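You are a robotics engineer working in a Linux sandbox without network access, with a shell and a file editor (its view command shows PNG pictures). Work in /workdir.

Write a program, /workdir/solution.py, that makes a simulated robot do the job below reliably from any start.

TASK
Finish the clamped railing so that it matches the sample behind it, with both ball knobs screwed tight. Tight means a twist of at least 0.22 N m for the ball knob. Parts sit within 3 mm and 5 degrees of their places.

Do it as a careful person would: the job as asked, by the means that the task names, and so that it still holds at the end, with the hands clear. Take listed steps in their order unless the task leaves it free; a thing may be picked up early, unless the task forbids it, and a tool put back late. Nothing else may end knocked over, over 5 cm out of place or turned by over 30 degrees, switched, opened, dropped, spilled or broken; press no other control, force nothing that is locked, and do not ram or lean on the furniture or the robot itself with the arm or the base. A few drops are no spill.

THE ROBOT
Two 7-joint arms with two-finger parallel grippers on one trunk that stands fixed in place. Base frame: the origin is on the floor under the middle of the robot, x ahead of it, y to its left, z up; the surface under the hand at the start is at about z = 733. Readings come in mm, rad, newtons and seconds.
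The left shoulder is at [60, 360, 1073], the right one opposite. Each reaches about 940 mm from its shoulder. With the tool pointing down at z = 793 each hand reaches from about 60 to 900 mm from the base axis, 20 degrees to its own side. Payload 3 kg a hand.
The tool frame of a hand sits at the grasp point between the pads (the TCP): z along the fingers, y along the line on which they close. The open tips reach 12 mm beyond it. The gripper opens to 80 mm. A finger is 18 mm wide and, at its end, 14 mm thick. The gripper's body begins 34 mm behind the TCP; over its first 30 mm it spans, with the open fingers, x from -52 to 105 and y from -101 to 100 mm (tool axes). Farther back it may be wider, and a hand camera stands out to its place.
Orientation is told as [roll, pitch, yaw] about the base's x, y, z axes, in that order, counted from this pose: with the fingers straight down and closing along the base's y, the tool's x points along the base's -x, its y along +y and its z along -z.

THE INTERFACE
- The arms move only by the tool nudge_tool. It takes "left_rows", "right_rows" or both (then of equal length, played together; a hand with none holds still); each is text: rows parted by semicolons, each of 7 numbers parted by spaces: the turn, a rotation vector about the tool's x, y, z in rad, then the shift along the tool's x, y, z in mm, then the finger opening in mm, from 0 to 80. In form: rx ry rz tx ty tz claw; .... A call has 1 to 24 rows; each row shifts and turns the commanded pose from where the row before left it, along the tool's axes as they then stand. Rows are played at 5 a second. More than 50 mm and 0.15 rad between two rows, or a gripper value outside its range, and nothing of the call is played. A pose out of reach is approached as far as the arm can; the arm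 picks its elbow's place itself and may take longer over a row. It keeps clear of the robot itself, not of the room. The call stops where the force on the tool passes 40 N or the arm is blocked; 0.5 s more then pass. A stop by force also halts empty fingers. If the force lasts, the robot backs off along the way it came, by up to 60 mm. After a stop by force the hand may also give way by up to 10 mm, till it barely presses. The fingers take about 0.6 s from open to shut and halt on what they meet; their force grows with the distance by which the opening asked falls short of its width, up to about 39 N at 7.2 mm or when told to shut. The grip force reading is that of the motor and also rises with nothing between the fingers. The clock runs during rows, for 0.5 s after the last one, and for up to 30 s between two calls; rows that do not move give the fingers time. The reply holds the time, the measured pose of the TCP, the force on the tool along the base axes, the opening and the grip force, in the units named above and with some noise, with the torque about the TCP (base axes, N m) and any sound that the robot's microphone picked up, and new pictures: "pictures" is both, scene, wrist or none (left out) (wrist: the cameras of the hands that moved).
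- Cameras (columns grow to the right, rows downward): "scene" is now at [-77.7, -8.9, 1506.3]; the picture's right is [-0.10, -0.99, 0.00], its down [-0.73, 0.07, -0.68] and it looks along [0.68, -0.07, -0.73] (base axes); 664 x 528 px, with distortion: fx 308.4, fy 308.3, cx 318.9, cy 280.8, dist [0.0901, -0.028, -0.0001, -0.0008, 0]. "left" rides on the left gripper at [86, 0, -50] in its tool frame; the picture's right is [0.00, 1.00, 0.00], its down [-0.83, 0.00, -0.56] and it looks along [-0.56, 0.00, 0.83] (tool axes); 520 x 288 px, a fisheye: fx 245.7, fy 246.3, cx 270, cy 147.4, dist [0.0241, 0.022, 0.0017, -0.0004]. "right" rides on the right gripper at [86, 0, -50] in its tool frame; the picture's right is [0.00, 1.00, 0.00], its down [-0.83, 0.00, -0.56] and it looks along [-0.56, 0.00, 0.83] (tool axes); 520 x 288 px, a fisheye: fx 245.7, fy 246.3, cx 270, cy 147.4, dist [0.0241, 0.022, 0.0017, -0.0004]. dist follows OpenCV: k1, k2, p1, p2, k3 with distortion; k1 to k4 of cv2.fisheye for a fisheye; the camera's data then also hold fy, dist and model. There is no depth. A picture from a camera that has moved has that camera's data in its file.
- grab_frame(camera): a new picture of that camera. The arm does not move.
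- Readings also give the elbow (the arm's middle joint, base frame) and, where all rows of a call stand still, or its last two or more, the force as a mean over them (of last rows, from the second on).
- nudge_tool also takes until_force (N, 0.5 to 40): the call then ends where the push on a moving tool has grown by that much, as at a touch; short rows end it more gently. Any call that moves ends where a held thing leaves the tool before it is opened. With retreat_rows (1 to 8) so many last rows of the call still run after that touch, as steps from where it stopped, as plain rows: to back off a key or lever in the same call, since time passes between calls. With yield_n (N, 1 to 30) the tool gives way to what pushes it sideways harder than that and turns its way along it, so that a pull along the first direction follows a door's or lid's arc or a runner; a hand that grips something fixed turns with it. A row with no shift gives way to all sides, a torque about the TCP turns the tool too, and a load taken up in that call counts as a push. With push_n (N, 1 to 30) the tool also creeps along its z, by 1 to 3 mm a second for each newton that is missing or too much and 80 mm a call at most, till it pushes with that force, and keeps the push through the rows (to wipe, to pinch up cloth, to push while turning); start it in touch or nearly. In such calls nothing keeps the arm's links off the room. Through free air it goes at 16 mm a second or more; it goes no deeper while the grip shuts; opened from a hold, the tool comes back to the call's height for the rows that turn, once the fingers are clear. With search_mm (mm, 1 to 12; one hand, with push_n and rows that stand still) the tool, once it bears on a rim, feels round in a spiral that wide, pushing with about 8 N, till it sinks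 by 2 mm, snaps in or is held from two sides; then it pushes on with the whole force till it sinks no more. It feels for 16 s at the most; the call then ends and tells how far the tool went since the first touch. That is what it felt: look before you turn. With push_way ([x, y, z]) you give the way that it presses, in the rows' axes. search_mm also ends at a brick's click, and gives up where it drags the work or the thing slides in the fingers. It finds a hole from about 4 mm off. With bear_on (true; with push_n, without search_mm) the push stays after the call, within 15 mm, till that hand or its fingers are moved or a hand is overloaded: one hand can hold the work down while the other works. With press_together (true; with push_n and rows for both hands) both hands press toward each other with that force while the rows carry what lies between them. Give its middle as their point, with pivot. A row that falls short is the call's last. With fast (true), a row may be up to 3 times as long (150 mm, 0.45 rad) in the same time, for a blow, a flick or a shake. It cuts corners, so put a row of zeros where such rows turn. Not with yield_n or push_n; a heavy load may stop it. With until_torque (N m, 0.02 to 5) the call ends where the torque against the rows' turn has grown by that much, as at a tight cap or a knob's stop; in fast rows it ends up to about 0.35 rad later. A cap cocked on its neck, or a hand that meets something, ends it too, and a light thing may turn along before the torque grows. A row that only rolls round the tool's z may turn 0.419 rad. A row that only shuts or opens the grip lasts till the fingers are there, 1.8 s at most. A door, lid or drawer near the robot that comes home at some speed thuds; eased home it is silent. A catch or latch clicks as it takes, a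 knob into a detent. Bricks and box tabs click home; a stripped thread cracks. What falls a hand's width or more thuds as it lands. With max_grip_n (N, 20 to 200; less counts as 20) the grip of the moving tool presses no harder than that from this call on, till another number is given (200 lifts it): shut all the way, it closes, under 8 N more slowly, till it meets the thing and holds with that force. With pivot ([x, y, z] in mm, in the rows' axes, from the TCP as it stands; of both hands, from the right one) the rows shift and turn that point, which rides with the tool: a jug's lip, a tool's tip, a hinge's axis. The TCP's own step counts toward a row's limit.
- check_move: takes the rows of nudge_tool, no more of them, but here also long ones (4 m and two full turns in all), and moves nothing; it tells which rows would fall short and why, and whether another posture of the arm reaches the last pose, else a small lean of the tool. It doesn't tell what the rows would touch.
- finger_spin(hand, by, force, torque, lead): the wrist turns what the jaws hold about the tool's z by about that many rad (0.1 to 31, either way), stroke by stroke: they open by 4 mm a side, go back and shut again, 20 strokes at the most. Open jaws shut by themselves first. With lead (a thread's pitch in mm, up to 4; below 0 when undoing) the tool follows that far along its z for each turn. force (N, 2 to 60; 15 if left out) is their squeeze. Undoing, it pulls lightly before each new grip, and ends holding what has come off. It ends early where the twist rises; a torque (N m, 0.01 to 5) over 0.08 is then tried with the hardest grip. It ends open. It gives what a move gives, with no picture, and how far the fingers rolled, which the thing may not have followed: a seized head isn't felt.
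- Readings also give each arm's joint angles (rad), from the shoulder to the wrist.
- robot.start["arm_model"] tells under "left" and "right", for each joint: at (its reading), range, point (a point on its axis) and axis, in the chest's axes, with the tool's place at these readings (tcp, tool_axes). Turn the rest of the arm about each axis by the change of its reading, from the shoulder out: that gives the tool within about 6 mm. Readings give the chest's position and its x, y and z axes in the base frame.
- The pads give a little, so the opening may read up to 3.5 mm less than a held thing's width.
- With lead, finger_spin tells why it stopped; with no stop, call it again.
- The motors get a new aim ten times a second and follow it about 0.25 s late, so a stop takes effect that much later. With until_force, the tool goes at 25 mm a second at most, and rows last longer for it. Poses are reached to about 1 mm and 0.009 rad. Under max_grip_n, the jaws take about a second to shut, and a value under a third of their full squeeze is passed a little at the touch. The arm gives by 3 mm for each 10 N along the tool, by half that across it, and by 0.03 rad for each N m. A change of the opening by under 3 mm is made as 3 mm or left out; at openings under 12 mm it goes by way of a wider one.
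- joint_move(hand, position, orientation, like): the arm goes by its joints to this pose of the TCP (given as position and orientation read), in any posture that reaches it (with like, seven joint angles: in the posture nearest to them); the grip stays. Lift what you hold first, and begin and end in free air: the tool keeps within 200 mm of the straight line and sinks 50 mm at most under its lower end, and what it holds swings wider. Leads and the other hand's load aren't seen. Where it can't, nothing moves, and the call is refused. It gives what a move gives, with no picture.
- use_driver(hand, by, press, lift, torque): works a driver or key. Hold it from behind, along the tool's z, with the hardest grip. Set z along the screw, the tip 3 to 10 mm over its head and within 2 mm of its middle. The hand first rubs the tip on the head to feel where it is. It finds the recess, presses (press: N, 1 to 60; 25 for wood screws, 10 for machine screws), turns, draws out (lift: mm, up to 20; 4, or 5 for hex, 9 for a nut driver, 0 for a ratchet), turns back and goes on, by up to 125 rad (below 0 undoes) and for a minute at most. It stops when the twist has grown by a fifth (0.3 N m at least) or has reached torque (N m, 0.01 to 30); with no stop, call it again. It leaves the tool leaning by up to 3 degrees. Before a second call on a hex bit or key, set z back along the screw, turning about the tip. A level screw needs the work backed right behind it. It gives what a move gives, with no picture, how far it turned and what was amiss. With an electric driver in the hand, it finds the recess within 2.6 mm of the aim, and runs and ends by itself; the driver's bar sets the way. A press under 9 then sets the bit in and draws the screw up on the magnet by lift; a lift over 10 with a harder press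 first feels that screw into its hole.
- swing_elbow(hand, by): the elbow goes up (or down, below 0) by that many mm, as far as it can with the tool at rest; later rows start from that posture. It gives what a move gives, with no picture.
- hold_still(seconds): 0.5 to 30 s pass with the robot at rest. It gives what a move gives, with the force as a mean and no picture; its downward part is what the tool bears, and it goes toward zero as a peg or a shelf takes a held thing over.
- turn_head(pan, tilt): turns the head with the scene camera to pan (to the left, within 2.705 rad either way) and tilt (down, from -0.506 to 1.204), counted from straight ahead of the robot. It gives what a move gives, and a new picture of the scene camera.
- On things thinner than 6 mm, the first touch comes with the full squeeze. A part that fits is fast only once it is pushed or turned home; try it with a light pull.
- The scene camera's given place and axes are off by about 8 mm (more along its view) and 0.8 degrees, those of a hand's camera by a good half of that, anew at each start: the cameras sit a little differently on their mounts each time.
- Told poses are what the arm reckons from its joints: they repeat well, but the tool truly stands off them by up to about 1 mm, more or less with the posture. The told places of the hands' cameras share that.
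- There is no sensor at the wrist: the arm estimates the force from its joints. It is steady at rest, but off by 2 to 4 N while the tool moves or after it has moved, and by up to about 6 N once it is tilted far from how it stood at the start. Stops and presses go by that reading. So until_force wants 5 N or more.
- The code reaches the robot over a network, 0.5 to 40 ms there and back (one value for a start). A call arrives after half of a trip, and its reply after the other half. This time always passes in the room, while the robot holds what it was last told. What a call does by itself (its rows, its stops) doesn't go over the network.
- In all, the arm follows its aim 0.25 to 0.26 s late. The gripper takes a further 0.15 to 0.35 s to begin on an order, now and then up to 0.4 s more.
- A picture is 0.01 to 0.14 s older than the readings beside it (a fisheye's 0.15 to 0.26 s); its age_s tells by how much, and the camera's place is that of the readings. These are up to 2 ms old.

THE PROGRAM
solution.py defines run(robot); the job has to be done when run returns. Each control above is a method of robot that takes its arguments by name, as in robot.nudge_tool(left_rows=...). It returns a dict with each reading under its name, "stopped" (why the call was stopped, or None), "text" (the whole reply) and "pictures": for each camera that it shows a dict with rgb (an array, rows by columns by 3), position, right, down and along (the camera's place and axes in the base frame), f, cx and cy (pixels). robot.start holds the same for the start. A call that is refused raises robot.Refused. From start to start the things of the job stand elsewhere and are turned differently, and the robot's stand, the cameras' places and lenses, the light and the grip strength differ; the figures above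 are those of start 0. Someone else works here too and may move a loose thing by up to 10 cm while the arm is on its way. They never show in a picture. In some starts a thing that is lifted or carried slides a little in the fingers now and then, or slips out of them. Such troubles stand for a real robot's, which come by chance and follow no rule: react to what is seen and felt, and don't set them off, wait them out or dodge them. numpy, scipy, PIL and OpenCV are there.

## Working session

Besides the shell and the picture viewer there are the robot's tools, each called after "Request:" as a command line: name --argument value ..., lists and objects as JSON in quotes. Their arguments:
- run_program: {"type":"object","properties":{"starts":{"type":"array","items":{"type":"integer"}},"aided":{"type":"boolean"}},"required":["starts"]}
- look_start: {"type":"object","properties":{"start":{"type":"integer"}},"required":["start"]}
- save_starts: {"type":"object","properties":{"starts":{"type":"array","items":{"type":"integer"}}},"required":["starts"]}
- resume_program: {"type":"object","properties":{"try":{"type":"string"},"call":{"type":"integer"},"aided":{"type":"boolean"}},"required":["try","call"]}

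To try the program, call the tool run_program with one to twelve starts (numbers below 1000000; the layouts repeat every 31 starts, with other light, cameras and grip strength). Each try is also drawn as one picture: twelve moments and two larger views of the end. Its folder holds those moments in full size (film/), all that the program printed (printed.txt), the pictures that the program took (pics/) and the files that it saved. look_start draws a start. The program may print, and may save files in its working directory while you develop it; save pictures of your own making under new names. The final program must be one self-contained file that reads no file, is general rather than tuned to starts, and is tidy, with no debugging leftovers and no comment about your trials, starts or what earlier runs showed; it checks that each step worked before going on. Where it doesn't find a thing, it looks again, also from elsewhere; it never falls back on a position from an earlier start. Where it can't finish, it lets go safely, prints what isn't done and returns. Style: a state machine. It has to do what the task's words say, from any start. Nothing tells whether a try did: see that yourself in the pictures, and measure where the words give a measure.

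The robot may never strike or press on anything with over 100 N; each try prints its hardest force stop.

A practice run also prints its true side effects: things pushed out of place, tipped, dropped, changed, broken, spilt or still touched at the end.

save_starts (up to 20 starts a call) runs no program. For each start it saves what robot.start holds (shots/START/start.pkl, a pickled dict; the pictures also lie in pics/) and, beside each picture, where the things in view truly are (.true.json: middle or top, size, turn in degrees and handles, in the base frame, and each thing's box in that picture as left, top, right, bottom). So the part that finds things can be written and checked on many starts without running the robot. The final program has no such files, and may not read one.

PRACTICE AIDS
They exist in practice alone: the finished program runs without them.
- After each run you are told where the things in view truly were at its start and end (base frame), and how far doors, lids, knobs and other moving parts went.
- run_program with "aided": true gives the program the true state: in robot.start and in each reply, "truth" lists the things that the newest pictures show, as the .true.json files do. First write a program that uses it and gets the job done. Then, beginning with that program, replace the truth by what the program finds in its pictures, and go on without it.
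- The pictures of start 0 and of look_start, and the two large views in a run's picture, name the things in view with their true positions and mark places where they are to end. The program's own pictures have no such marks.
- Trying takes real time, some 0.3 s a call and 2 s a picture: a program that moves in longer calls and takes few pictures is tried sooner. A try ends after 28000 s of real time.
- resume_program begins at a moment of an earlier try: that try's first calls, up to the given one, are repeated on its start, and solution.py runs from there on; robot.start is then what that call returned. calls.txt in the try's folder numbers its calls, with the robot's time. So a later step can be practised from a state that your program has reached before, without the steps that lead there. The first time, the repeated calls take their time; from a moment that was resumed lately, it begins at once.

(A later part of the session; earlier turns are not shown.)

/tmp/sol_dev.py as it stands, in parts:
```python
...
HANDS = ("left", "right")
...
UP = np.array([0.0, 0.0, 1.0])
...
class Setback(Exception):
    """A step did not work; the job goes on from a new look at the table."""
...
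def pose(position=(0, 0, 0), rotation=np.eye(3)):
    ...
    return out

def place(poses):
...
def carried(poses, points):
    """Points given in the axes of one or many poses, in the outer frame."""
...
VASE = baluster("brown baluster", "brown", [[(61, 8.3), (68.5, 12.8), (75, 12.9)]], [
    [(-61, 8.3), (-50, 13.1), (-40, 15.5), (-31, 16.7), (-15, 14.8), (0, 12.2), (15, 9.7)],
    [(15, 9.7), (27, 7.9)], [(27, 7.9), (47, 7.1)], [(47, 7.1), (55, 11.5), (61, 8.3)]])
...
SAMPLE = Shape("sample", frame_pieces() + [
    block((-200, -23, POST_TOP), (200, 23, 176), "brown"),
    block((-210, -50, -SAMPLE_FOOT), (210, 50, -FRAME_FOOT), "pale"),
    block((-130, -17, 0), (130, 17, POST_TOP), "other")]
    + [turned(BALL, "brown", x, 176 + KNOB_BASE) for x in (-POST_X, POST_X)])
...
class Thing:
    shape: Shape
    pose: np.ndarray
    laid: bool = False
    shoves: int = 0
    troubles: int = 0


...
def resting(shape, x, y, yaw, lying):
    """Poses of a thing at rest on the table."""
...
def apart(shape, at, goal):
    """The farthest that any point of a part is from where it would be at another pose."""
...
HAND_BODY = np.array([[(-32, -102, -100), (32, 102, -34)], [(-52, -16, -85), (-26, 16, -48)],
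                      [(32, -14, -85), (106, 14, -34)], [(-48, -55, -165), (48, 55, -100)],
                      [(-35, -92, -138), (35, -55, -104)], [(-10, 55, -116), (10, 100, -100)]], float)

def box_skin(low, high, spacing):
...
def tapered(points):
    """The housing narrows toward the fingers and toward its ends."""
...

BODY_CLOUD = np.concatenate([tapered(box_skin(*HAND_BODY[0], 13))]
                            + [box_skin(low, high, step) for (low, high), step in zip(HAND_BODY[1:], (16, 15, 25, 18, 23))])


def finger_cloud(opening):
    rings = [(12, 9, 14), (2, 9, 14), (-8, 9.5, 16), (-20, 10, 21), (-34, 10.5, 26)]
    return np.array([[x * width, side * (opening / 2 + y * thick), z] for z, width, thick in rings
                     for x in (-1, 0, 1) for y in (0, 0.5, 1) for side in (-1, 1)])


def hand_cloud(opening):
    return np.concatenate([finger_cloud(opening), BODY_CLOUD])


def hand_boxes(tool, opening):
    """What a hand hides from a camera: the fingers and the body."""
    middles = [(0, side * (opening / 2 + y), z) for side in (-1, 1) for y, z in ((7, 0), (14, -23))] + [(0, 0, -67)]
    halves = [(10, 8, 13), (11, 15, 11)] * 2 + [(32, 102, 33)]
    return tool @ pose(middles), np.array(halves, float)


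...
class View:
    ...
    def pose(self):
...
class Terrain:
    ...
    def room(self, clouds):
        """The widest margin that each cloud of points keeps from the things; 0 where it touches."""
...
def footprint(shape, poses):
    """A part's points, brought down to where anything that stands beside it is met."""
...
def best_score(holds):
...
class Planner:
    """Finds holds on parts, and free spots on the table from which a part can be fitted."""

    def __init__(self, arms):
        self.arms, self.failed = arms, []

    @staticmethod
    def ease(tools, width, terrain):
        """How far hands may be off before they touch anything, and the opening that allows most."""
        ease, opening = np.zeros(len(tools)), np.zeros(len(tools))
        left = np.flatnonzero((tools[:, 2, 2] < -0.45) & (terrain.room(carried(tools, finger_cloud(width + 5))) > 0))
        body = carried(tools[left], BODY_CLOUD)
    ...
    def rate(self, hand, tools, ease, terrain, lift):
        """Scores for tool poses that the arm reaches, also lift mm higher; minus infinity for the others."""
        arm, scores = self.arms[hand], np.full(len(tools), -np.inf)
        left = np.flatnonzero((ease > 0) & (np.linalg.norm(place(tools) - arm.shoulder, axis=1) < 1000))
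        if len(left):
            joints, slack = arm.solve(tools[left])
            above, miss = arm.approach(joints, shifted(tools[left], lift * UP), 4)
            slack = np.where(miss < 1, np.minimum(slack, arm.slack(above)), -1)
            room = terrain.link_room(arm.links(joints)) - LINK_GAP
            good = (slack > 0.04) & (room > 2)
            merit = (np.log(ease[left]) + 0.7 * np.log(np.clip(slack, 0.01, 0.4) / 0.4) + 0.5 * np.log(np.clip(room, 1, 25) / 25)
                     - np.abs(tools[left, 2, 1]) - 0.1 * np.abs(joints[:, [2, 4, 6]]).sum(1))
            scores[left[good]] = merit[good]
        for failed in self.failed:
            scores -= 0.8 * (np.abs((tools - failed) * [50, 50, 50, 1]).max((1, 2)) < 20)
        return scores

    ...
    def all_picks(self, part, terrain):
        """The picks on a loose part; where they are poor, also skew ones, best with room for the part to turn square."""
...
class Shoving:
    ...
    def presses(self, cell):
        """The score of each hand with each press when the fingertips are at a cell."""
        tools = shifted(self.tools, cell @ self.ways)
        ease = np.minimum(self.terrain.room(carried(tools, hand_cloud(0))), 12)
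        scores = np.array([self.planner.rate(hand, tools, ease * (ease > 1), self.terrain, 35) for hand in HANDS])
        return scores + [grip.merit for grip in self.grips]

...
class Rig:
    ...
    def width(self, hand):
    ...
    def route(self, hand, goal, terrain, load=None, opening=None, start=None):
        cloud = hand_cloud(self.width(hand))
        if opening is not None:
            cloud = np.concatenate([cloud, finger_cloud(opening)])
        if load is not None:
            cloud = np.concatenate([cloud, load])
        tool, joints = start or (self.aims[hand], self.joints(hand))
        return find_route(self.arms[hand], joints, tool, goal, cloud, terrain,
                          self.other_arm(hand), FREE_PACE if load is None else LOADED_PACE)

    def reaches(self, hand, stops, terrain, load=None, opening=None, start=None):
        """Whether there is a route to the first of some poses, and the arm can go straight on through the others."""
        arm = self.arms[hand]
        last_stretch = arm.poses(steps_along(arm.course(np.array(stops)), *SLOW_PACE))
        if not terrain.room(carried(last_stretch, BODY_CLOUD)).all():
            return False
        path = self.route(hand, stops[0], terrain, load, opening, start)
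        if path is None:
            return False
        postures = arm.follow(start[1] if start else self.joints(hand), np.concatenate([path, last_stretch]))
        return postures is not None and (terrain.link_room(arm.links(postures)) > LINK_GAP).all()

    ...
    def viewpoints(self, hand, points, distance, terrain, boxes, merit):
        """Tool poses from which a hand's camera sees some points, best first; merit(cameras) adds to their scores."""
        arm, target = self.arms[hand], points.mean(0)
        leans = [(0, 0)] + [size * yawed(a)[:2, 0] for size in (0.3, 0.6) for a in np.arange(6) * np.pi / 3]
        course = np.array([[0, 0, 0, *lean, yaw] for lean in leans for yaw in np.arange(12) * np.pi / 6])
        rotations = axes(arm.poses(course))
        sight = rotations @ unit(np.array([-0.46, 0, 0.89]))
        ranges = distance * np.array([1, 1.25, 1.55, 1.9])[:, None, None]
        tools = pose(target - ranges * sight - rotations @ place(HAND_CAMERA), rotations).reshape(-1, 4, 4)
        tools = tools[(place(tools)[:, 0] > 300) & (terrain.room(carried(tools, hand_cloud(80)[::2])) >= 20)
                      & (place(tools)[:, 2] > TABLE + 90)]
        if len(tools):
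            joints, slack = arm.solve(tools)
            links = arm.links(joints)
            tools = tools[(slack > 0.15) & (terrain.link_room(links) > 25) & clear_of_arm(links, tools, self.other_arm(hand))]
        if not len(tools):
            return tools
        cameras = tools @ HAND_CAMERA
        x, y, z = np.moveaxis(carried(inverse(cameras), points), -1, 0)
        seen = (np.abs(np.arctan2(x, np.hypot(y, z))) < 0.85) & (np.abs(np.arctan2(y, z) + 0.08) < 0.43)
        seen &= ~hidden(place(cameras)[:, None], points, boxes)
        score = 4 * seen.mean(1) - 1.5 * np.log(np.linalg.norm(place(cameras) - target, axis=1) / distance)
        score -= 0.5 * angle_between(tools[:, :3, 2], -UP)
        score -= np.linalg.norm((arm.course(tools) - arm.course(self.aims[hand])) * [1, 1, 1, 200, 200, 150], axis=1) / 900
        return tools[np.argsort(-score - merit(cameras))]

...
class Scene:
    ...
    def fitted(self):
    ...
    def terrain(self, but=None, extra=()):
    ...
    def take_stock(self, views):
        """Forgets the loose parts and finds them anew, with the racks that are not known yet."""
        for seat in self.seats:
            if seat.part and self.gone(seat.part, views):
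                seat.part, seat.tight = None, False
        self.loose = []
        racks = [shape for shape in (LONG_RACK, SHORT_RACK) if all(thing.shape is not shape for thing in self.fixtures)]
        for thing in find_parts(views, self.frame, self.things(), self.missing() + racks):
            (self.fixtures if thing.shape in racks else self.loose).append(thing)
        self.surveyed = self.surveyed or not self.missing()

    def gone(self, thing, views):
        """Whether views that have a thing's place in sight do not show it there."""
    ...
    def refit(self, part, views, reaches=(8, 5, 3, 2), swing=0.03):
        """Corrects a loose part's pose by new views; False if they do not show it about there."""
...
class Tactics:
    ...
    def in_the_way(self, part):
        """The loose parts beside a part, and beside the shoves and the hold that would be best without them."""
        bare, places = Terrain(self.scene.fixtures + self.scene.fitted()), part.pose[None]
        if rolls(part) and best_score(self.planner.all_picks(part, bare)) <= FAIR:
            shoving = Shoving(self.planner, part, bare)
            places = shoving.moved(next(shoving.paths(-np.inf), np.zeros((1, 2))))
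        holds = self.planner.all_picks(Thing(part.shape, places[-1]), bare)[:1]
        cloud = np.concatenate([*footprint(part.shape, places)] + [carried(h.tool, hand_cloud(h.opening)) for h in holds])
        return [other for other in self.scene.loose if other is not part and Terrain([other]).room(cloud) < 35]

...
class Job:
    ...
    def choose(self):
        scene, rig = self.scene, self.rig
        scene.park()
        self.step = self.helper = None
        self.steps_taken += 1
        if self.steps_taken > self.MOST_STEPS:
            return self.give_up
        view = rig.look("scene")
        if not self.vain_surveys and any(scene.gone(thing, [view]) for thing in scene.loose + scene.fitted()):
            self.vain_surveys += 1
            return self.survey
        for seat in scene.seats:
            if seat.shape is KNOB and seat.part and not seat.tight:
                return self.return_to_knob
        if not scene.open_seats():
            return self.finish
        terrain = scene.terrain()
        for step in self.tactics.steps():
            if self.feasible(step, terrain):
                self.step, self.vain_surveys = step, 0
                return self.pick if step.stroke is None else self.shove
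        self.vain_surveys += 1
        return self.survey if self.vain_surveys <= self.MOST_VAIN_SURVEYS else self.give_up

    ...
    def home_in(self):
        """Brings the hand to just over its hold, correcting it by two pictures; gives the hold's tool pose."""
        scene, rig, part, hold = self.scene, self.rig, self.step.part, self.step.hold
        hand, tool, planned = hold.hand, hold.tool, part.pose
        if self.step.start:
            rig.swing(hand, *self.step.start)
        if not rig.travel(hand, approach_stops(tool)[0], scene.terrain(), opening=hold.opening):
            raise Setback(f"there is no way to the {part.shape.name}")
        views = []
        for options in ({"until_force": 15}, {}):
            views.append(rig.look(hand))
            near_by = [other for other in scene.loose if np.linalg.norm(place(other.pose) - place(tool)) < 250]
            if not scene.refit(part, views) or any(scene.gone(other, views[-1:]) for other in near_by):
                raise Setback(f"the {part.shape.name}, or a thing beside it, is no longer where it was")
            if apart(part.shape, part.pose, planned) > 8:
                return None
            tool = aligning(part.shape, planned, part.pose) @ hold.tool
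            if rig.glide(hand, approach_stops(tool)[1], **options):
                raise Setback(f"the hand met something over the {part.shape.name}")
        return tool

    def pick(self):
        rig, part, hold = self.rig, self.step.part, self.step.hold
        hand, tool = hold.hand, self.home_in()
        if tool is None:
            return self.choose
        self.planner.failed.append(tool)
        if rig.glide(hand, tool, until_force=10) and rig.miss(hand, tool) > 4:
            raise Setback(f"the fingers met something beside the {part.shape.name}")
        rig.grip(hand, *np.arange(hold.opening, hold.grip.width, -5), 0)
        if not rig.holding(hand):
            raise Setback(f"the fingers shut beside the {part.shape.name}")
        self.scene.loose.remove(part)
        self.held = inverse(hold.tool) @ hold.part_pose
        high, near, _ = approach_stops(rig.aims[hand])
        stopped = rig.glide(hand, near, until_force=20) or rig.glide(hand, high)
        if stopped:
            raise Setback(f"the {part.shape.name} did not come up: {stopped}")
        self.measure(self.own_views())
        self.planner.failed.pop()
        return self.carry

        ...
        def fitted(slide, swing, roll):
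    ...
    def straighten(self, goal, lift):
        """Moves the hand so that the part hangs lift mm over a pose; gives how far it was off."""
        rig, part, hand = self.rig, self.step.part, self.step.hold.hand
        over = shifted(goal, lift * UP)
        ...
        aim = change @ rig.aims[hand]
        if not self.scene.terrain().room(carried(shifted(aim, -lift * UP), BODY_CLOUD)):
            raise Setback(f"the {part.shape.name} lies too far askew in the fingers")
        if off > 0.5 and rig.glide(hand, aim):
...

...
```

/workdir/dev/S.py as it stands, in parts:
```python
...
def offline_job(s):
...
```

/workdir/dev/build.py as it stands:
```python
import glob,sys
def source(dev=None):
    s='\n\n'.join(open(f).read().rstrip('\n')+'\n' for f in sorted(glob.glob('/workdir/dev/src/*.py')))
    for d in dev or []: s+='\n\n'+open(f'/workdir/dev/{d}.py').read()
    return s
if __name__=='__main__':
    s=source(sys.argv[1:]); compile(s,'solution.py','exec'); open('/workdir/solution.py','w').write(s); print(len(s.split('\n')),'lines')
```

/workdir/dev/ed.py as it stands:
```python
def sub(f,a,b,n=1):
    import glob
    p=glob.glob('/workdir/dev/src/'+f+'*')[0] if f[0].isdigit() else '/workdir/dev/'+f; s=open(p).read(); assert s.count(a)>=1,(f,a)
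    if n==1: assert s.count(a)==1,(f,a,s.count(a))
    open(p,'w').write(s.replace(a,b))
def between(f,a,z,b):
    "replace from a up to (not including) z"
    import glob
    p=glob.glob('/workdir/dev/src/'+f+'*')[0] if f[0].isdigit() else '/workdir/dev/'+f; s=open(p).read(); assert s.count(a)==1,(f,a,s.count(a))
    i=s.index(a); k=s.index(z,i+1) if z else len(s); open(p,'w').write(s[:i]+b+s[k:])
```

```bash
cd /workdir/dev; cat t36.py; cat t37.py; cat rs.py; cat tail_drag.py
```

```text
from S import *
from t13 import draw
ims=[]
for s in map(int,sys.argv[1:]):
    th=found(s); im=draw(th,sc=1.2); cv2.putText(im,f'{s} {place(th[0].pose)[:2].round()}',(10,20),0,.6,(0,0,0)); ims.append(im)
sheet(ims)
from S import *
s=int(sys.argv[1]); j=offline_job(s); sc,rig=j.scene,j.rig
for h in HANDS: teleport(j,h,rig.rest_pose(h))
part=max([t for t in sc.loose if t.shape is VASE],key=lambda t:t.pose[0,3]); sc.loose=[t for t in sc.loose if t is part or t.shape is BOBBIN]; T=sc.terrain(part)
S_=Shoving(j.planner,part,T); print(place(part.pose),S_.ways)
f=lambda p:(str(int(np.clip(p*2+4,0,9))) if p>-9 else 'x')
for r in range(int(sys.argv[2]),int(sys.argv[3])):
    line=''
    for d in range(int(sys.argv[4]),int(sys.argv[5]),2):
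        if S_.jam((d,r))>S_.jam((0,0)): line+=' .   '; continue
        k=best_score(j.planner.picks(Thing(VASE,S_.moved((d,r))),T))
        line+=''.join(f(S_.along(np.array([(d,r),(d+a,r+b)]))[1].max()) for a,b in((1,0),(0,-1)))+('/'+f(k)+' ' if k>-9 else '   ')
    print(f'{r:3d}',line)
# rs.py run call -> tail_state.py (state 'choose' at that call)
from S import *
import base64,zlib
D=Dump(sys.argv[1]); st=[s for s in D.d['states'] if s[1]==int(sys.argv[2])][-1]
s0=dict(D.d['start']); s0.pop('truth',None); s0['pictures']={n:dict(p,rgb=np.asarray(p['rgb'])*0+128) for n,p in s0['pictures'].items()}
blob=base64.b64encode(zlib.compress(pickle.dumps((s0,st,D.d['cams'])))).decode()
open('/workdir/dev/tail_state.py','w').write(f'''
def restore(robot):
    import pickle,zlib,base64
    s0,(n,c,F,fx,lo,se,r),cams=pickle.loads(zlib.decompress(base64.b64decode("{blob}")))
    j=Job(type('R',(),{{'start':s0}})); rig=j.rig; rig.robot=robot; rig.readings.update(r); rig.readings.update(robot.start); G=globals()
    rig.aims={{h:rig.tool(h) for h in HANDS}}; rig.openings={{h:min(rig.width(h),80) for h in HANDS}}
    for k,(w,o) in cams.items(): rig.cameras[k].white=w; rig.cameras[k].adjust(o)
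    sc=j.scene; sc.frame=F; sc.surveyed=True; sc.fixtures=[Thing(G[n],p) for n,p in fx]; sc.loose=[Thing(G[n],p,l) for n,p,l in lo]
    sc.seats=railing_seats([(VASE,True),(BOBBIN,True)]*2+[(VASE,True)])
    for seat,(f,t) in zip(sc.seats,se): seat.part=Thing(seat.shape,F@seat.local) if f else None; seat.tight=t
    return j,n
''')
print(st[0],st[1],len(blob))
np.set_printoptions(suppress=True,linewidth=200,precision=1)
def run(robot):
    j,_=restore(robot); sc,rig=j.scene,j.rig; sc.park(); rng=np.random.default_rng(1)
    part=min((t for t in sc.loose if t.shape is VASE),key=lambda t:t.pose[0,3]); home=place(part.pose)+[15,0,0]
    def true(hand):
        r=rig.call('grab_frame',camera=hand); L=r['truth'] if isinstance(r['truth'],list) else r['truth']['things']
        c=[t for t in L if t['name'].startswith('brown')]
        t=min(c,key=lambda t:np.linalg.norm(t['centre']-place(part.pose)))
        v=rig.view(hand,r['pictures'][hand]); part.pose=pose(t['centre'],axes(part.pose)); p=part.pose
        fits=[fit_shape(VASE,pose(place(p),yawed(w)@axes(p)),[v],sc.things(part),lambda at:np.append((place(at)-place(p))/.5,(at[2,2]+.04)/.004),(14,8,5,3,2)) for w in(0,-.2,.2)]
        part.pose=max(fits,key=lambda f:f.count).pose
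        return part.pose,v
    down=pose(rotation=turn([0,-np.pi/2,0]))
    trials=[(al,r,p,y,m) for al,r in((37,7.5),(-31,16.8)) for p in(0,14,29,43) for y in ((0,90) if p==0 else (0,45,60,90)) for m in ('len','roll','len')]
    for al,rad,p,y,m in [trials[i] for i in rng.permutation(len(trials))]:
        T=sc.terrain(part); a=unit(part.pose[:3,2]*[1,1,0]); c=np.cross(a,UP); d=home-place(part.pose)
        way=30*a*np.sign(d@a+.01) if m=='len' else 6*(2 if al<0 else 1.52)*c*np.sign(d@c+.01)
        tools=[]
        for yy,pp in itertools.product({y,-y,180+y,180-y},{p,-p}):
            tip=pose([rad,0,al],turn([np.radians(yy),0,0])@turn([0,np.radians(pp),0]))@down
            tools.append(spun_level(part.pose)@tip@pose([9*np.sign(np.round(tip[0,0],3)),0,-12]))
        tools=np.array(tools)
        if m=='roll': tools=shifted(tools,-(way-6*unit(way))/2)
        ease=np.minimum(T.room(carried(tools,hand_cloud(0))),T.room(carried(shifted(tools,way),hand_cloud(0))))
        opts=sorted([(-min(s1,s2),h,k) for h in HANDS for k,(s1,s2) in enumerate(zip(j.planner.rate(h,tools,ease,T,35),j.planner.rate(h,shifted(tools,way),ease,T,35))) if min(s1,s2)>-np.inf],key=lambda o:o[0]-2*(o[1]=='right'))
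        try:
            for sco,h,k in opts:
                if np.linalg.norm(place(rig.tool(other_hand(h)))-place(rig.rest_pose(other_hand(h))))>20: rig.park(other_hand(h),sc.terrain())
                if rig.reaches(h,approach_stops(tools[k]),sc.terrain(),opening=0): break
            else: print('none',al,p,y); continue
            tool=tools[k]; rig.travel(h,approach_stops(tool)[0],sc.terrain(),opening=0); old=part.pose; P0,v=true(h); tool=aligning(VASE,old,part.pose)@tool
            rig.glide(h,shifted(tool,5*UP),until_force=15); f0=rig.force(h)
            st=rig.glide(h,shifted(tool,-9*UP),(1.5,.05),until_force=8); z=place(rig.tool(h))-place(tool); f1=rig.force(h)
            rig.glide(h,shifted(rig.aims[h],-2.5*UP)); f2=rig.force(h); s0=place(rig.tool(h))
            st2=rig.glide(h,shifted(rig.aims[h],way),(4,.05),until_force=18); f3=rig.force(h); went=place(rig.tool(h))-s0
            rig.glide(h,shifted(rig.aims[h],8*UP),(2,.05)); rig.glide(h,shifted(rig.aims[h],85*UP)); P1,v=true(h)
            dp=carried(P1,np.array([[0,0,al]]))[0]-carried(P0,np.array([[0,0,al]]))[0]; lean=-tool[:3,2]
            print(f'{m:4} al {al} p {p} y {y} {h[0]} lean a{lean@a:.1f} c{lean@c:.1f} touch {bool(st):d} z {z[2]:.1f} Fz {f2[2]-f0[2]:.0f} {f3[2]-f0[2]:.0f} stop {bool(st2):d} went {went@a:.0f} {went@c:.0f} part {dp@a:.0f} {dp@c:.0f} turn {np.degrees(turn_vector(axes(aligning(VASE,P0,P1)))[2]):.0f}')
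        except Setback as e: print('setback',e); rig.glide(h,shifted(rig.aims[h],60*UP))
```

```bash
cd /workdir/dev; export OMP_NUM_THREADS=1 OPENBLAS_NUM_THREADS=1; python3 t36.py 25 27 12 1; python3 -c "
import cv2; a=cv2.imread('a.png'); print(a.shape); cv2.imwrite('a.png',cv2.resize(a,None,fx=.7,fy=.7,interpolation=cv2.INTER_AREA))"
```

```text
(1496, 1688, 3)
```

View /workdir/dev/a.png

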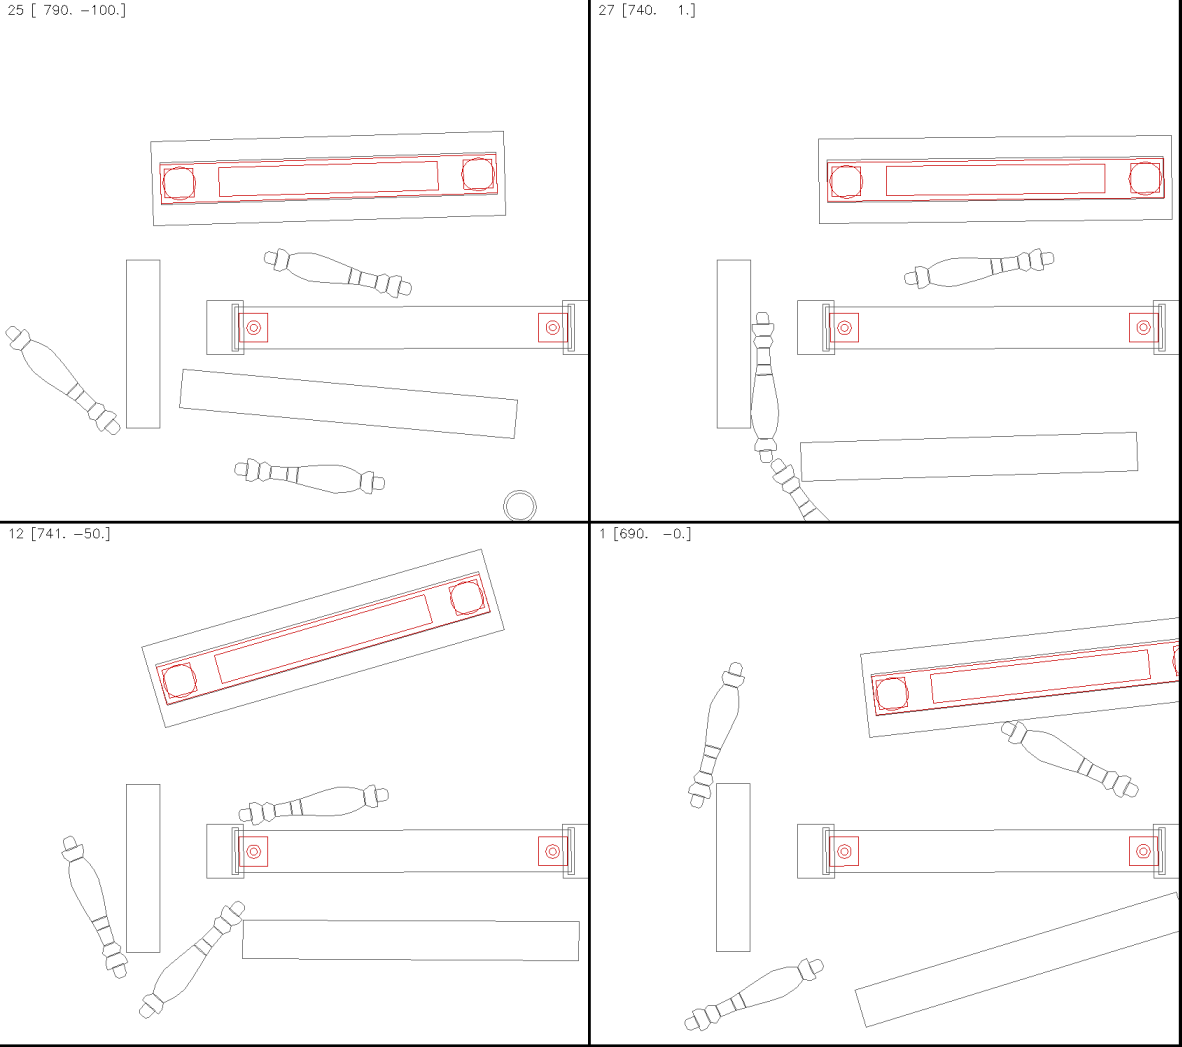

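```bash
cd /workdir/dev; export OMP_NUM_THREADS=1 OPENBLAS_NUM_THREADS=1; python3 - <<'E'
from ed import *
sub('02','''[(32, -14, -85), (106, 14, -34)], [(-48, -55, -165), (48, 55, -100)],
                      [(-35, -92, -138), (35, -55, -104)], [(-10, 55, -116), (10, 100, -100)]], float)''','''[(32, -14, -85), (106, 14, -34)], [(-48, -55, -165), (48, 55, -100)]], float)''')
between('02','BODY_CLOUD = ','def finger_cloud','''BODY_CLOUD = np.concatenate([tapered(box_skin(*HAND_BODY[0], 13))]
                            + [box_skin(low, high, step) for (low, high), step in zip(HAND_BODY[1:], (16, 15, 25))])
# The wrist's handle and the gripper's lead stand out on opposite sides; the hands are mirror images.
BUMPS = {hand: np.concatenate([box_skin((-39, 55, -145), (39, 96, -104), 18), box_skin((-10, -100, -116), (10, -55, -100), 23)])
         * [1, side, 1] for hand, side in zip(HANDS, (1, -1))}


''')
between('02','def hand_cloud','def hand_boxes','''def body_cloud(hand):
    return np.concatenate([BODY_CLOUD, BUMPS[hand]])


def hand_cloud(hand, opening):
    return np.concatenate([finger_cloud(opening), body_cloud(hand)])


''')
sub('06','''        left = np.flatnonzero((ease > 0) & (np.linalg.norm(place(tools) - arm.shoulder, axis=1) < 1000))
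        if len(left):''','''        ease = np.minimum(ease, terrain.room(carried(tools, BUMPS[hand])))
        left = np.flatnonzero((ease > 0) & (np.linalg.norm(place(tools) - arm.shoulder, axis=1) < 1000))
        if len(left):''')
sub('06','carried(tools, hand_cloud(0))','carried(tools, np.concatenate([finger_cloud(0), BODY_CLOUD]))')
sub('06','''        for failed in self.failed:
            scores -= 0.8 * (np.abs((tools - failed) * [50, 50, 50, 1]).max((1, 2)) < 20)
        return scores''','''        failures = sum(np.abs((tools - tool) * [50, 50, 50, 1]).max((1, 2)) < 20 for who, tool in self.failed if who == hand)
        return np.where(failures < self.MOST_FAILURES, scores - 0.8 * failures, -np.inf)''')
sub('06','''a part can be fitted."""
''','''a part can be fitted."""
    MOST_FAILURES = 3
''')
sub('07','hand_cloud(self.width(hand))','hand_cloud(hand, self.width(hand))')
sub('07','carried(last_stretch, BODY_CLOUD)','carried(last_stretch, body_cloud(hand))')
sub('07','hand_cloud(80)[::2]','hand_cloud(hand, 80)[::2]')
sub('09','hand_cloud(h.opening)','hand_cloud(h.hand, h.opening)')
sub('10','-lift * UP), BODY_CLOUD)','-lift * UP), body_cloud(hand))')
sub('10','hand_cloud(80)','hand_cloud(hand, 80)',0)
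sub('10','''        self.planner.failed.append(tool)
''','',0)
sub('10','''        self.planner.failed.pop()
        return self.carry''','''        self.planner.failed.pop()
        return self.carry''')
sub('10','''        hand, tool, planned = hold.hand, hold.tool, part.pose
''','''        hand, tool, planned = hold.hand, hold.tool, part.pose
        self.planner.failed.append((hand, tool))
''')
sub('10','''            near_by = [other for other in scene.loose if np.linalg.norm(place(other.pose) - place(tool)) < 250]
            if not scene.refit(part, views) or any(scene.gone(other, views[-1:]) for other in near_by):
                raise Setback(f"the {part.shape.name}, or a thing beside it, is no longer where it was")
            if apart(part.shape, part.pose, planned) > 8:
                return None''','''            if not scene.refit(part, views):
                raise Setback(f"the {part.shape.name} is no longer where it was")
            self.check_neighbours(part, views[-1])
            if apart(part.shape, part.pose, planned) > 8:
                self.planner.failed.pop()
                return None''')
sub('10','''    def pick(self):''','''    def check_neighbours(self, part, view):
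        """A part that was missed once, as in glare, and then found in the same place is not doubted again."""
        for other in self.scene.loose:
            near = other is not part and np.linalg.norm(place(other.pose) - place(part.pose)) < 250
            if near and not other.doubted and self.scene.gone(other, [view]):
                other.doubted = True
                raise Setback(f"a {other.shape.name} is not seen where it was")

    def pick(self):''')
sub('10','''        self.vain_surveys += 1
        return self.survey if self.vain_surveys <=''','''        self.vain_surveys += 1
        self.planner.failed.clear()
        return self.survey if self.vain_surveys <=''')
sub('02','''    laid: bool = False
''','''    laid: bool = False
    doubted: bool = False
''')
sub('08','''        """Forgets the loose parts and finds them anew, with the racks that are not known yet."""''','''        """Finds the loose parts anew, with the racks that are not known yet; a part that has not moved keeps its record."""''')
sub('08','''        self.loose = []
        racks''','''        earlier, self.loose = self.loose, []
        racks''')
sub('08','''            (self.fixtures if thing.shape in racks else self.loose).append(thing)''','''            same = [old for old in earlier if old.shape is thing.shape and np.linalg.norm(place(old.pose - thing.pose)) < 8]
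            (self.fixtures if thing.shape in racks else self.loose).append(replace(same[0], pose=thing.pose) if same else thing)''')
E
cat > t58.py <<'E'
from S import *
# pick-score map for the corridor baluster: t58 layout yawchange
s=int(sys.argv[1]); j=offline_job(s); sc,rig=j.scene,j.rig
part=min([t for t in sc.loose if t.shape is VASE and t.pose[0,3]>sc.frame[0,3]],key=lambda t:abs(t.pose[1,3]-sc.frame[1,3])); sc.loose=[]; T=sc.terrain(); F=place(sc.frame)
sm=[t for t in sc.fixtures if t.shape is SAMPLE][0]; print('part',(place(part.pose)-F).round(),'axis yaw',np.degrees(np.arctan2(part.pose[1,2],part.pose[0,2])).round(),'sample',(place(sm.pose)-F).round())
f=lambda p:(str(int(np.clip(p*2+4,0,9))) if p>-9 else '-')
ys=range(240,-281,-20)
for yaw in map(float,sys.argv[2:]):
    print('yaw',yaw,' y from 240 to -280 step 20')
    for dx in range(92,40,-8):
        line=''
        for dy in ys:
            p=resting(VASE,F[0]+dx,F[1]+dy,np.radians(yaw),True)
            if not T.room(footprint(VASE,p)): line+=' .'; continue
            line+=' '+f(best_score(j.planner.all_picks(Thing(VASE,p),T)))
        print('%3d'%dx,line,flush=True)
E
(python3 t58.py 25 -102 -90 -80 > /tmp/a.txt & python3 t58.py 27 -100 -90 -80 -68 > /tmp/b.txt; wait); cat /tmp/a.txt /tmp/b.txt
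```

```text
part [ 65.  78. -20.] axis yaw -103.0 sample [177.  89.  60.]
yaw -102.0  y from 240 to -280 step 20
 92  - - - - - - - - - - - - - - - - - - - 3 - 3 5 . . . .
 84  - - - - - - - - - - - - - - - - - - - 4 - 4 5 . . . .
 76  . . - - - - - - - - - 0 - - - - - - - 1 - 4 6 . . . .
 68  . . 1 - - - - - - - - - - - - - - - - - 2 4 5 . . . .
 60  . . 2 1 - - - - - - - - - - - - - - - - 3 5 5 . . . .
 52  . . 3 1 - - - - - - - - - - - - - - . . 3 6 4 . . . .
 44  . . . . . . . . . . . . . . . . . . . . . . 4 . . . .
yaw -90.0  y from 240 to -280 step 20
 92  - 0 - - - - - - - - - - - - - - - - - - - - 1 - 1 2 5
 84  . . 1 - - - - - - - - - - - - - - - - - 1 1 2 3 3 . .
 76  . . 2 - - - - - - - - - - - - - - - 2 1 2 2 4 . . . .
 68  . . 4 0 - - - - - - - - - 1 - - - - 2 2 1 4 4 . . . .
 60  . . 4 4 0 - - - - - - 0 0 0 1 - 0 0 - 1 0 4 5 . . . .
 52  . . 5 5 1 - - - - - - - - - - - - - - - 1 5 5 . . . .
 44  . . 6 4 1 - - - - - - - - - - - - - - - 2 5 5 . . . .
yaw -80.0  y from 240 to -280 step 20
 92  . . 2 - - - - - - - - - - - - - - - - - - - - 0 0 1 4
 84  . . 1 - - - - - - - - - - - - - - - - - - 2 1 - - 1 4
 76  . . 3 3 1 - - - - - - - - - - - - - - - 0 2 2 0 0 . .
 68  . . 4 4 - - - - - - - - - 0 0 - - - - - 0 2 3 . . . .
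 60  . . 5 4 0 - - - - - - 0 0 - - - - - - - 1 2 4 . . . .
 52  . . 5 4 0 - - - - - - - - - - - - - - - 0 4 4 . . . .
 44  . . 5 4 0 . . . . . . . . . . . . . . . . . . . . . .
part [ 70.  17. -20.] axis yaw -82.0 sample [176.  -2.  59.]
yaw -100.0  y from 240 to -280 step 20
 92  6 5 5 3 3 - - - - - 0 - - - - - - - - 4 5 6 6 . . . .
 84  6 6 6 4 4 - - - - - - - - - - - - - - 4 5 6 6 . . . .
 76  . . 6 5 5 1 0 0 - - - 0 0 - - - - - - 3 5 6 6 . . . .
 68  . . 6 5 5 1 - - - - - - - - - - - - - - 5 6 6 . . . .
 60  . . 5 5 5 1 - - - - - - - - - - - - - - 5 6 6 . . . .
 52  . . 5 6 4 0 - - - - - - - - - - - - - 0 4 6 6 . . . .
 44  . . . . . . . . . . . . . . . . . . . . . . 6 . . . .
yaw -90.0  y from 240 to -280 step 20
 92  . 6 7 5 5 1 - - - - - - - - - - - - - 4 4 6 5 7 6 6 7
 84  . . 7 6 5 2 - - - - - - - - - - - - - 4 4 6 5 7 . . .
 76  . . 6 6 5 4 - - - - - - - - - - - - - 5 4 6 5 . . . .
 68  . . 6 6 4 3 - - - - - - - - - - - - 1 5 4 6 5 . . . .
 60  . . 6 6 4 2 - - - - - - - - - - - - - 3 4 6 6 . . . .
 52  . . 6 6 4 - - - - - - - - - - - - - - - 5 6 6 . . . .
 44  . . 6 6 4 - - - - - - - - - - - - - - - . 6 6 . . . .
yaw -80.0  y from 240 to -280 step 20
 92  . . 7 6 5 2 - - - - - - - - - - - - - - 1 5 3 6 5 5 7
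 84  . . 6 6 4 3 - - - - - - - - - - - - - 1 2 6 4 6 5 5 7
 76  . . 6 5 4 3 - - - - - - - - - - - - - 3 4 6 5 7 5 . .
 68  . . 5 5 3 - - - - - - - - - - - - - - 3 4 6 4 . . . .
 60  . . 5 5 3 - - - - - - - - 0 0 - - - - 1 3 6 4 . . . .
 52  . . 5 5 3 - - - - - - - - - - - - - - 1 3 6 4 . . . .
 44  . . 5 5 3 . . . . . . . . . . . . . . . . . . . . . .
yaw -68.0  y from 240 to -280 step 20
 92  . . . . . . . . . . . . . . . . . . . - - - 2 5 5 5 7
 84  . . 5 4 3 - - - - - 0 0 0 0 0 0 0 0 - - - - 3 5 4 4 7
 76  . . 5 4 2 - - - 0 0 0 0 1 0 1 1 0 0 - - 0 3 3 5 4 4 .
 68  . . 5 4 2 - - 0 0 1 0 - 0 0 0 0 - - - - - 4 1 6 3 . .
 60  . . 5 4 2 . . . . . . . . . . . . . . . . . . . . . .
 52  . . 5 4 . . . . . . . . . . . . . . . . . . . . . . .
 44  . . 5 . . . . . . . . . . . . . . . . . . . . . . . .
```

```bash
cd /workdir/runs; for d in 022* 023* 024*; do echo == $d; wc -l $d/printed.txt; done; cat 023*/printed.txt 024*/printed.txt | grep -E '^len' | sed 's/touch //; s/stop //' | sort -k3,3n -k5,5n -k7,7n | cut -c1-130
```

```text
== 022_start25
15 022_start25/printed.txt
== 023_start11
56 023_start11/printed.txt
== 024_start11
84 024_start11/printed.txt
len  al -31 p 0 y 0 r lean a0.0 c0.0 1 z 0.1 Fz 6 -1 0 went 30 -0 part 6 0 turn -0
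len  al -31 p 0 y 0 r lean a0.0 c0.0 1 z 0.2 Fz 4 4 0 went -29 1 part -12 1 turn 0
len  al -31 p 0 y 0 r lean a0.0 c0.0 1 z 0.4 Fz 6 7 0 went -28 0 part -18 0 turn 0
len  al -31 p 0 y 90 r lean a0.0 c-0.0 1 z 0.1 Fz 4 5 0 went -29 0 part -20 -1 turn -0
len  al -31 p 0 y 90 r lean a0.0 c-0.0 1 z 0.2 Fz 4 7 0 went -29 -0 part -21 -0 turn -0
len  al -31 p 0 y 90 r lean a0.0 c-0.0 1 z 0.2 Fz 6 3 0 went -29 0 part -21 1 turn 1
len  al -31 p 14 y 0 r lean a-0.2 c-0.0 1 z 0.1 Fz 6 6 0 went 29 -0 part 29 -0 turn 0
len  al -31 p 14 y 0 r lean a-0.2 c0.0 1 z 0.1 Fz 8 4 0 went 29 1 part 29 -0 turn 0
len  al -31 p 14 y 0 r lean a0.3 c-0.0 0 z -8.8 Fz 1 3 0 went 30 0 part 23 1 turn 0
len  al -31 p 14 y 45 r lean a-0.1 c-0.2 1 z 0.0 Fz 6 -2 0 went 31 1 part 1 -0 turn -0
len  al -31 p 14 y 45 r lean a-0.1 c-0.2 1 z 0.1 Fz 4 -2 0 went 30 0 part 2 -0 turn -0
len  al -31 p 14 y 45 r lean a0.2 c0.2 0 z -9.0 Fz -0 0 0 went -30 1 part -16 0 turn 0
len  al -31 p 14 y 60 r lean a-0.1 c-0.2 1 z 0.2 Fz 6 1 0 went 31 1 part 18 -24 turn -4
len  al -31 p 14 y 60 r lean a-0.1 c-0.2 1 z 0.3 Fz 6 6 0 went -29 -0 part -22 -0 turn 0
len  al -31 p 14 y 60 r lean a0.2 c0.2 0 z -9.1 Fz 3 2 0 went 30 1 part 22 5 turn -1
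len  al -31 p 14 y 90 r lean a0.0 c-0.2 1 z -0.0 Fz 6 5 0 went 29 0 part 26 -0 turn -0
len  al -31 p 14 y 90 r lean a0.0 c-0.2 1 z 0.2 Fz 7 8 0 went -29 0 part -20 1 turn 0
len  al -31 p 14 y 90 r lean a0.0 c0.2 0 z -9.0 Fz 11 7 0 went -29 0 part -30 -0 turn -1
len  al -31 p 29 y 0 r lean a-0.4 c-0.0 1 z -0.2 Fz 3 5 0 went 27 -0 part 29 1 turn -0
len  al -31 p 29 y 0 r lean a-0.4 c-0.0 1 z -0.4 Fz 5 0 0 went -29 0 part -0 0 turn 0
len  al -31 p 29 y 0 r lean a-0.5 c0.0 1 z -0.1 Fz 7 4 0 went 29 0 part 23 -0 turn 0
len  al -31 p 29 y 45 r lean a-0.3 c-0.3 1 z -0.3 Fz 7 -0 0 went -31 1 part -3 0 turn 0
len  al -31 p 29 y 45 r lean a-0.3 c-0.3 1 z -0.4 Fz 4 -1 0 went -30 0 part 0 0 turn 0
len  al -31 p 29 y 45 r lean a0.4 c0.3 0 z -8.3 Fz -1 -1 0 went -31 -0 part -11 -1 turn -2
len  al -31 p 29 y 60 r lean a-0.2 c-0.4 1 z 0.1 Fz 14 6 0 went -29 1 part -22 -6 turn -2
len  al -31 p 29 y 60 r lean a-0.2 c-0.4 1 z 0.2 Fz 5 -1 0 went -29 1 part -8 8 turn -5
len  al -31 p 29 y 60 r lean a-0.2 c-0.4 1 z 0.5 Fz 6 -1 0 went -30 1 part 58 20 turn -159
len  al -31 p 29 y 90 r lean a0.0 c-0.5 1 z -0.2 Fz 6 6 0 went -29 0 part -21 -0 turn -0
len  al -31 p 29 y 90 r lean a0.0 c-0.5 1 z 0.1 Fz 6 4 0 went 29 1 part 24 0 turn -0
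len  al -31 p 29 y 90 r lean a0.0 c0.5 0 z -8.6 Fz 4 -0 0 went -30 -0 part -23 -1 turn -4
len  al -31 p 43 y 0 r lean a-0.7 c-0.0 1 z -0.5 Fz 8 -1 0 went 31 1 part 0 -0 turn 0
len  al -31 p 43 y 0 r lean a-0.7 c-0.0 1 z -0.9 Fz 8 0 0 went 31 1 part -0 -0 turn 0
len  al -31 p 43 y 0 r lean a-0.7 c-0.0 1 z 0.0 Fz 9 -1 0 went -30 0 part -3 -2 turn 0
len  al -31 p 43 y 45 r lean a-0.4 c0.5 1 z 0.1 Fz 6 -0 0 went 31 -0 part 30 110 turn 63
len  al -31 p 43 y 45 r lean a-0.5 c-0.5 1 z -0.4 Fz 8 -0 0 went -29 2 part -0 0 turn 2
len  al -31 p 43 y 45 r lean a-0.5 c0.5 1 z -0.6 Fz 7 -1 0 went 31 0 part -0 0 turn 0
len  al -31 p 43 y 60 r lean a-0.3 c-0.6 1 z -0.3 Fz 5 -0 0 went -29 1 part -0 31 turn 4
len  al -31 p 43 y 60 r lean a-0.3 c0.6 1 z -0.3 Fz 7 5 0 went 29 -1 part 26 -1 turn -0
len  al -31 p 43 y 60 r lean a-0.3 c0.6 1 z 0.0 Fz 7 -1 0 went 31 -0 part 67 109 turn -120
len  al -31 p 43 y 90 r lean a0.0 c-0.7 0 z -8.8 Fz 1 1 0 went 29 -0 part 31 -25 turn -42
len  al -31 p 43 y 90 r lean a0.0 c-0.7 1 z -0.3 Fz 4 9 0 went -30 0 part -21 0 turn 0
len  al -31 p 43 y 90 r lean a0.0 c0.7 1 z -0.5 Fz 5 8 0 went -29 0 part -21 1 turn 0
len  al 37 p 0 y 0 r lean a0.0 c0.0 1 z 0.3 Fz 6 6 0 went 28 -0 part 27 -0 turn -0
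len  al 37 p 0 y 0 r lean a0.0 c0.0 1 z 0.3 Fz 8 7 0 went -29 -0 part -27 -0 turn 0
len  al 37 p 0 y 0 r lean a0.0 c0.0 1 z 11.1 Fz 1 4 0 went -28 -0 part -13 -1 turn 0
len  al 37 p 0 y 90 r lean a0.0 c-0.0 1 z 11.2 Fz -9 -6 0 went 29 1 part 24 1 turn 0
len  al 37 p 0 y 90 r lean a0.0 c-0.0 1 z 2.5 Fz 5 7 0 went 29 -1 part 30 -1 turn 0
len  al 37 p 0 y 90 r lean a0.0 c0.0 1 z 2.4 Fz 6 4 0 went 29 -0 part 29 0 turn -0
len  al 37 p 14 y 0 r lean a-0.2 c-0.0 1 z -0.2 Fz 3 6 0 went 29 1 part 30 2 turn -0
len  al 37 p 14 y 0 r lean a-0.2 c0.0 1 z -0.4 Fz 5 5 0 went 30 -1 part 30 -0 turn -0
len  al 37 p 14 y 0 r lean a0.3 c0.0 1 z 9.7 Fz 4 -1 1 went -5 -1 part -9 -1 turn 0
len  al 37 p 14 y 45 r lean a-0.1 c-0.2 1 z 1.7 Fz 7 0 1 went -17 0 part -18 3 turn -3
len  al 37 p 14 y 45 r lean a-0.1 c-0.2 1 z 1.8 Fz 4 4 0 went 28 -0 part 29 -1 turn 0
len  al 37 p 14 y 45 r lean a-0.1 c-0.2 1 z 1.9 Fz 5 5 0 went 29 -0 part 30 0 turn 0
len  al 37 p 14 y 60 r lean a-0.1 c-0.2 1 z 1.5 Fz 5 5 0 went 29 1 part 30 -1 turn -1
len  al 37 p 14 y 60 r lean a-0.1 c-0.2 1 z 2.0 Fz 5 5 0 went -29 -1 part -18 -2 turn 0
len  al 37 p 14 y 60 r lean a0.2 c0.2 1 z 10.4 Fz 4 6 0 went -28 0 part -25 -3 turn 0
len  al 37 p 14 y 90 r lean a0.0 c-0.2 1 z 2.0 Fz 4 4 0 went -29 -0 part -27 0 turn 0
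len  al 37 p 14 y 90 r lean a0.0 c-0.2 1 z 2.5 Fz 5 6 0 went -30 0 part -27 0 turn 0
len  al 37 p 14 y 90 r lean a0.0 c0.2 1 z 11.1 Fz 5 7 0 went 29 0 part 25 -1 turn 0
len  al 37 p 29 y 0 r lean a-0.4 c-0.0 1 z -0.3 Fz 8 6 0 went -29 -0 part -21 1 turn 1
len  al 37 p 29 y 0 r lean a-0.4 c0.0 1 z -0.1 Fz 4 8 0 went -30 -0 part -19 0 turn -0
len  al 37 p 29 y 0 r lean a0.5 c-0.0 1 z 9.9 Fz -4 -3 0 went -29 -0 part -29 1 turn 0
len  al 37 p 29 y 45 r lean a-0.3 c-0.3 1 z -0.2 Fz 5 3 0 went 29 0 part 24 2 turn -1
len  al 37 p 29 y 45 r lean a-0.3 c-0.3 1 z 0.1 Fz 10 9 0 went -31 -1 part -21 -0 turn -2
len  al 37 p 29 y 45 r lean a-0.3 c0.3 1 z 0.5 Fz 7 5 0 went 29 0 part 24 -0 turn 1
len  al 37 p 29 y 60 r lean a-0.2 c-0.4 1 z -0.0 Fz 5 10 0 went -30 0 part -12 -2 turn -2
len  al 37 p 29 y 60 r lean a-0.2 c-0.4 1 z 0.1 Fz 8 7 0 went 28 -0 part 29 0 turn 0
len  al 37 p 29 y 60 r lean a-0.2 c-0.4 1 z 0.8 Fz 6 12 0 went -30 -0 part -23 0 turn 0
len  al 37 p 29 y 90 r lean a0.0 c-0.5 1 z 1.5 Fz 4 -1 0 went -29 0 part -20 8 turn 3
len  al 37 p 29 y 90 r lean a0.0 c-0.5 1 z 2.1 Fz 6 4 0 went 29 1 part 30 1 turn 1
len  al 37 p 29 y 90 r lean a0.0 c0.5 1 z 10.8 Fz 7 3 0 went 29 0 part 25 -0 turn 0
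len  al 37 p 43 y 0 r lean a-0.7 c-0.0 1 z -0.3 Fz 8 8 0 went -29 -0 part -23 0 turn 0
len  al 37 p 43 y 0 r lean a-0.7 c-0.0 1 z -0.5 Fz 8 9 0 went -28 -1 part -16 0 turn -1
len  al 37 p 43 y 0 r lean a-0.7 c0.0 1 z -0.2 Fz 5 4 0 went 29 0 part 20 -1 turn -0
len  al 37 p 43 y 45 r lean a-0.4 c0.5 1 z -0.3 Fz 8 10 0 went -30 0 part -12 24 turn 3
len  al 37 p 43 y 45 r lean a-0.5 c0.5 1 z -0.1 Fz 8 16 0 went -29 -1 part -0 20 turn 3
len  al 37 p 43 y 45 r lean a0.5 c0.5 1 z 10.4 Fz 6 2 0 went 29 0 part 12 -2 turn 1
len  al 37 p 43 y 60 r lean a-0.3 c0.6 1 z -0.0 Fz 8 4 0 went 28 -0 part 26 -1 turn 3
len  al 37 p 43 y 60 r lean a-0.3 c0.6 1 z -0.1 Fz 9 9 0 went -29 1 part -18 2 turn 0
len  al 37 p 43 y 60 r lean a0.4 c-0.6 0 z -9.1 Fz 0 -1 0 went 30 -0 part 0 0 turn 0
len  al 37 p 43 y 90 r lean a0.0 c-0.7 1 z 2.1 Fz 7 6 0 went -29 -2 part -28 -1 turn 0
len  al 37 p 43 y 90 r lean a0.0 c0.7 1 z 1.8 Fz 6 6 0 went -28 0 part -28 0 turn 0
len  al 37 p 43 y 90 r lean a0.0 c0.7 1 z 2.1 Fz 4 3 0 went -29 1 part -27 -0 turn 0
```

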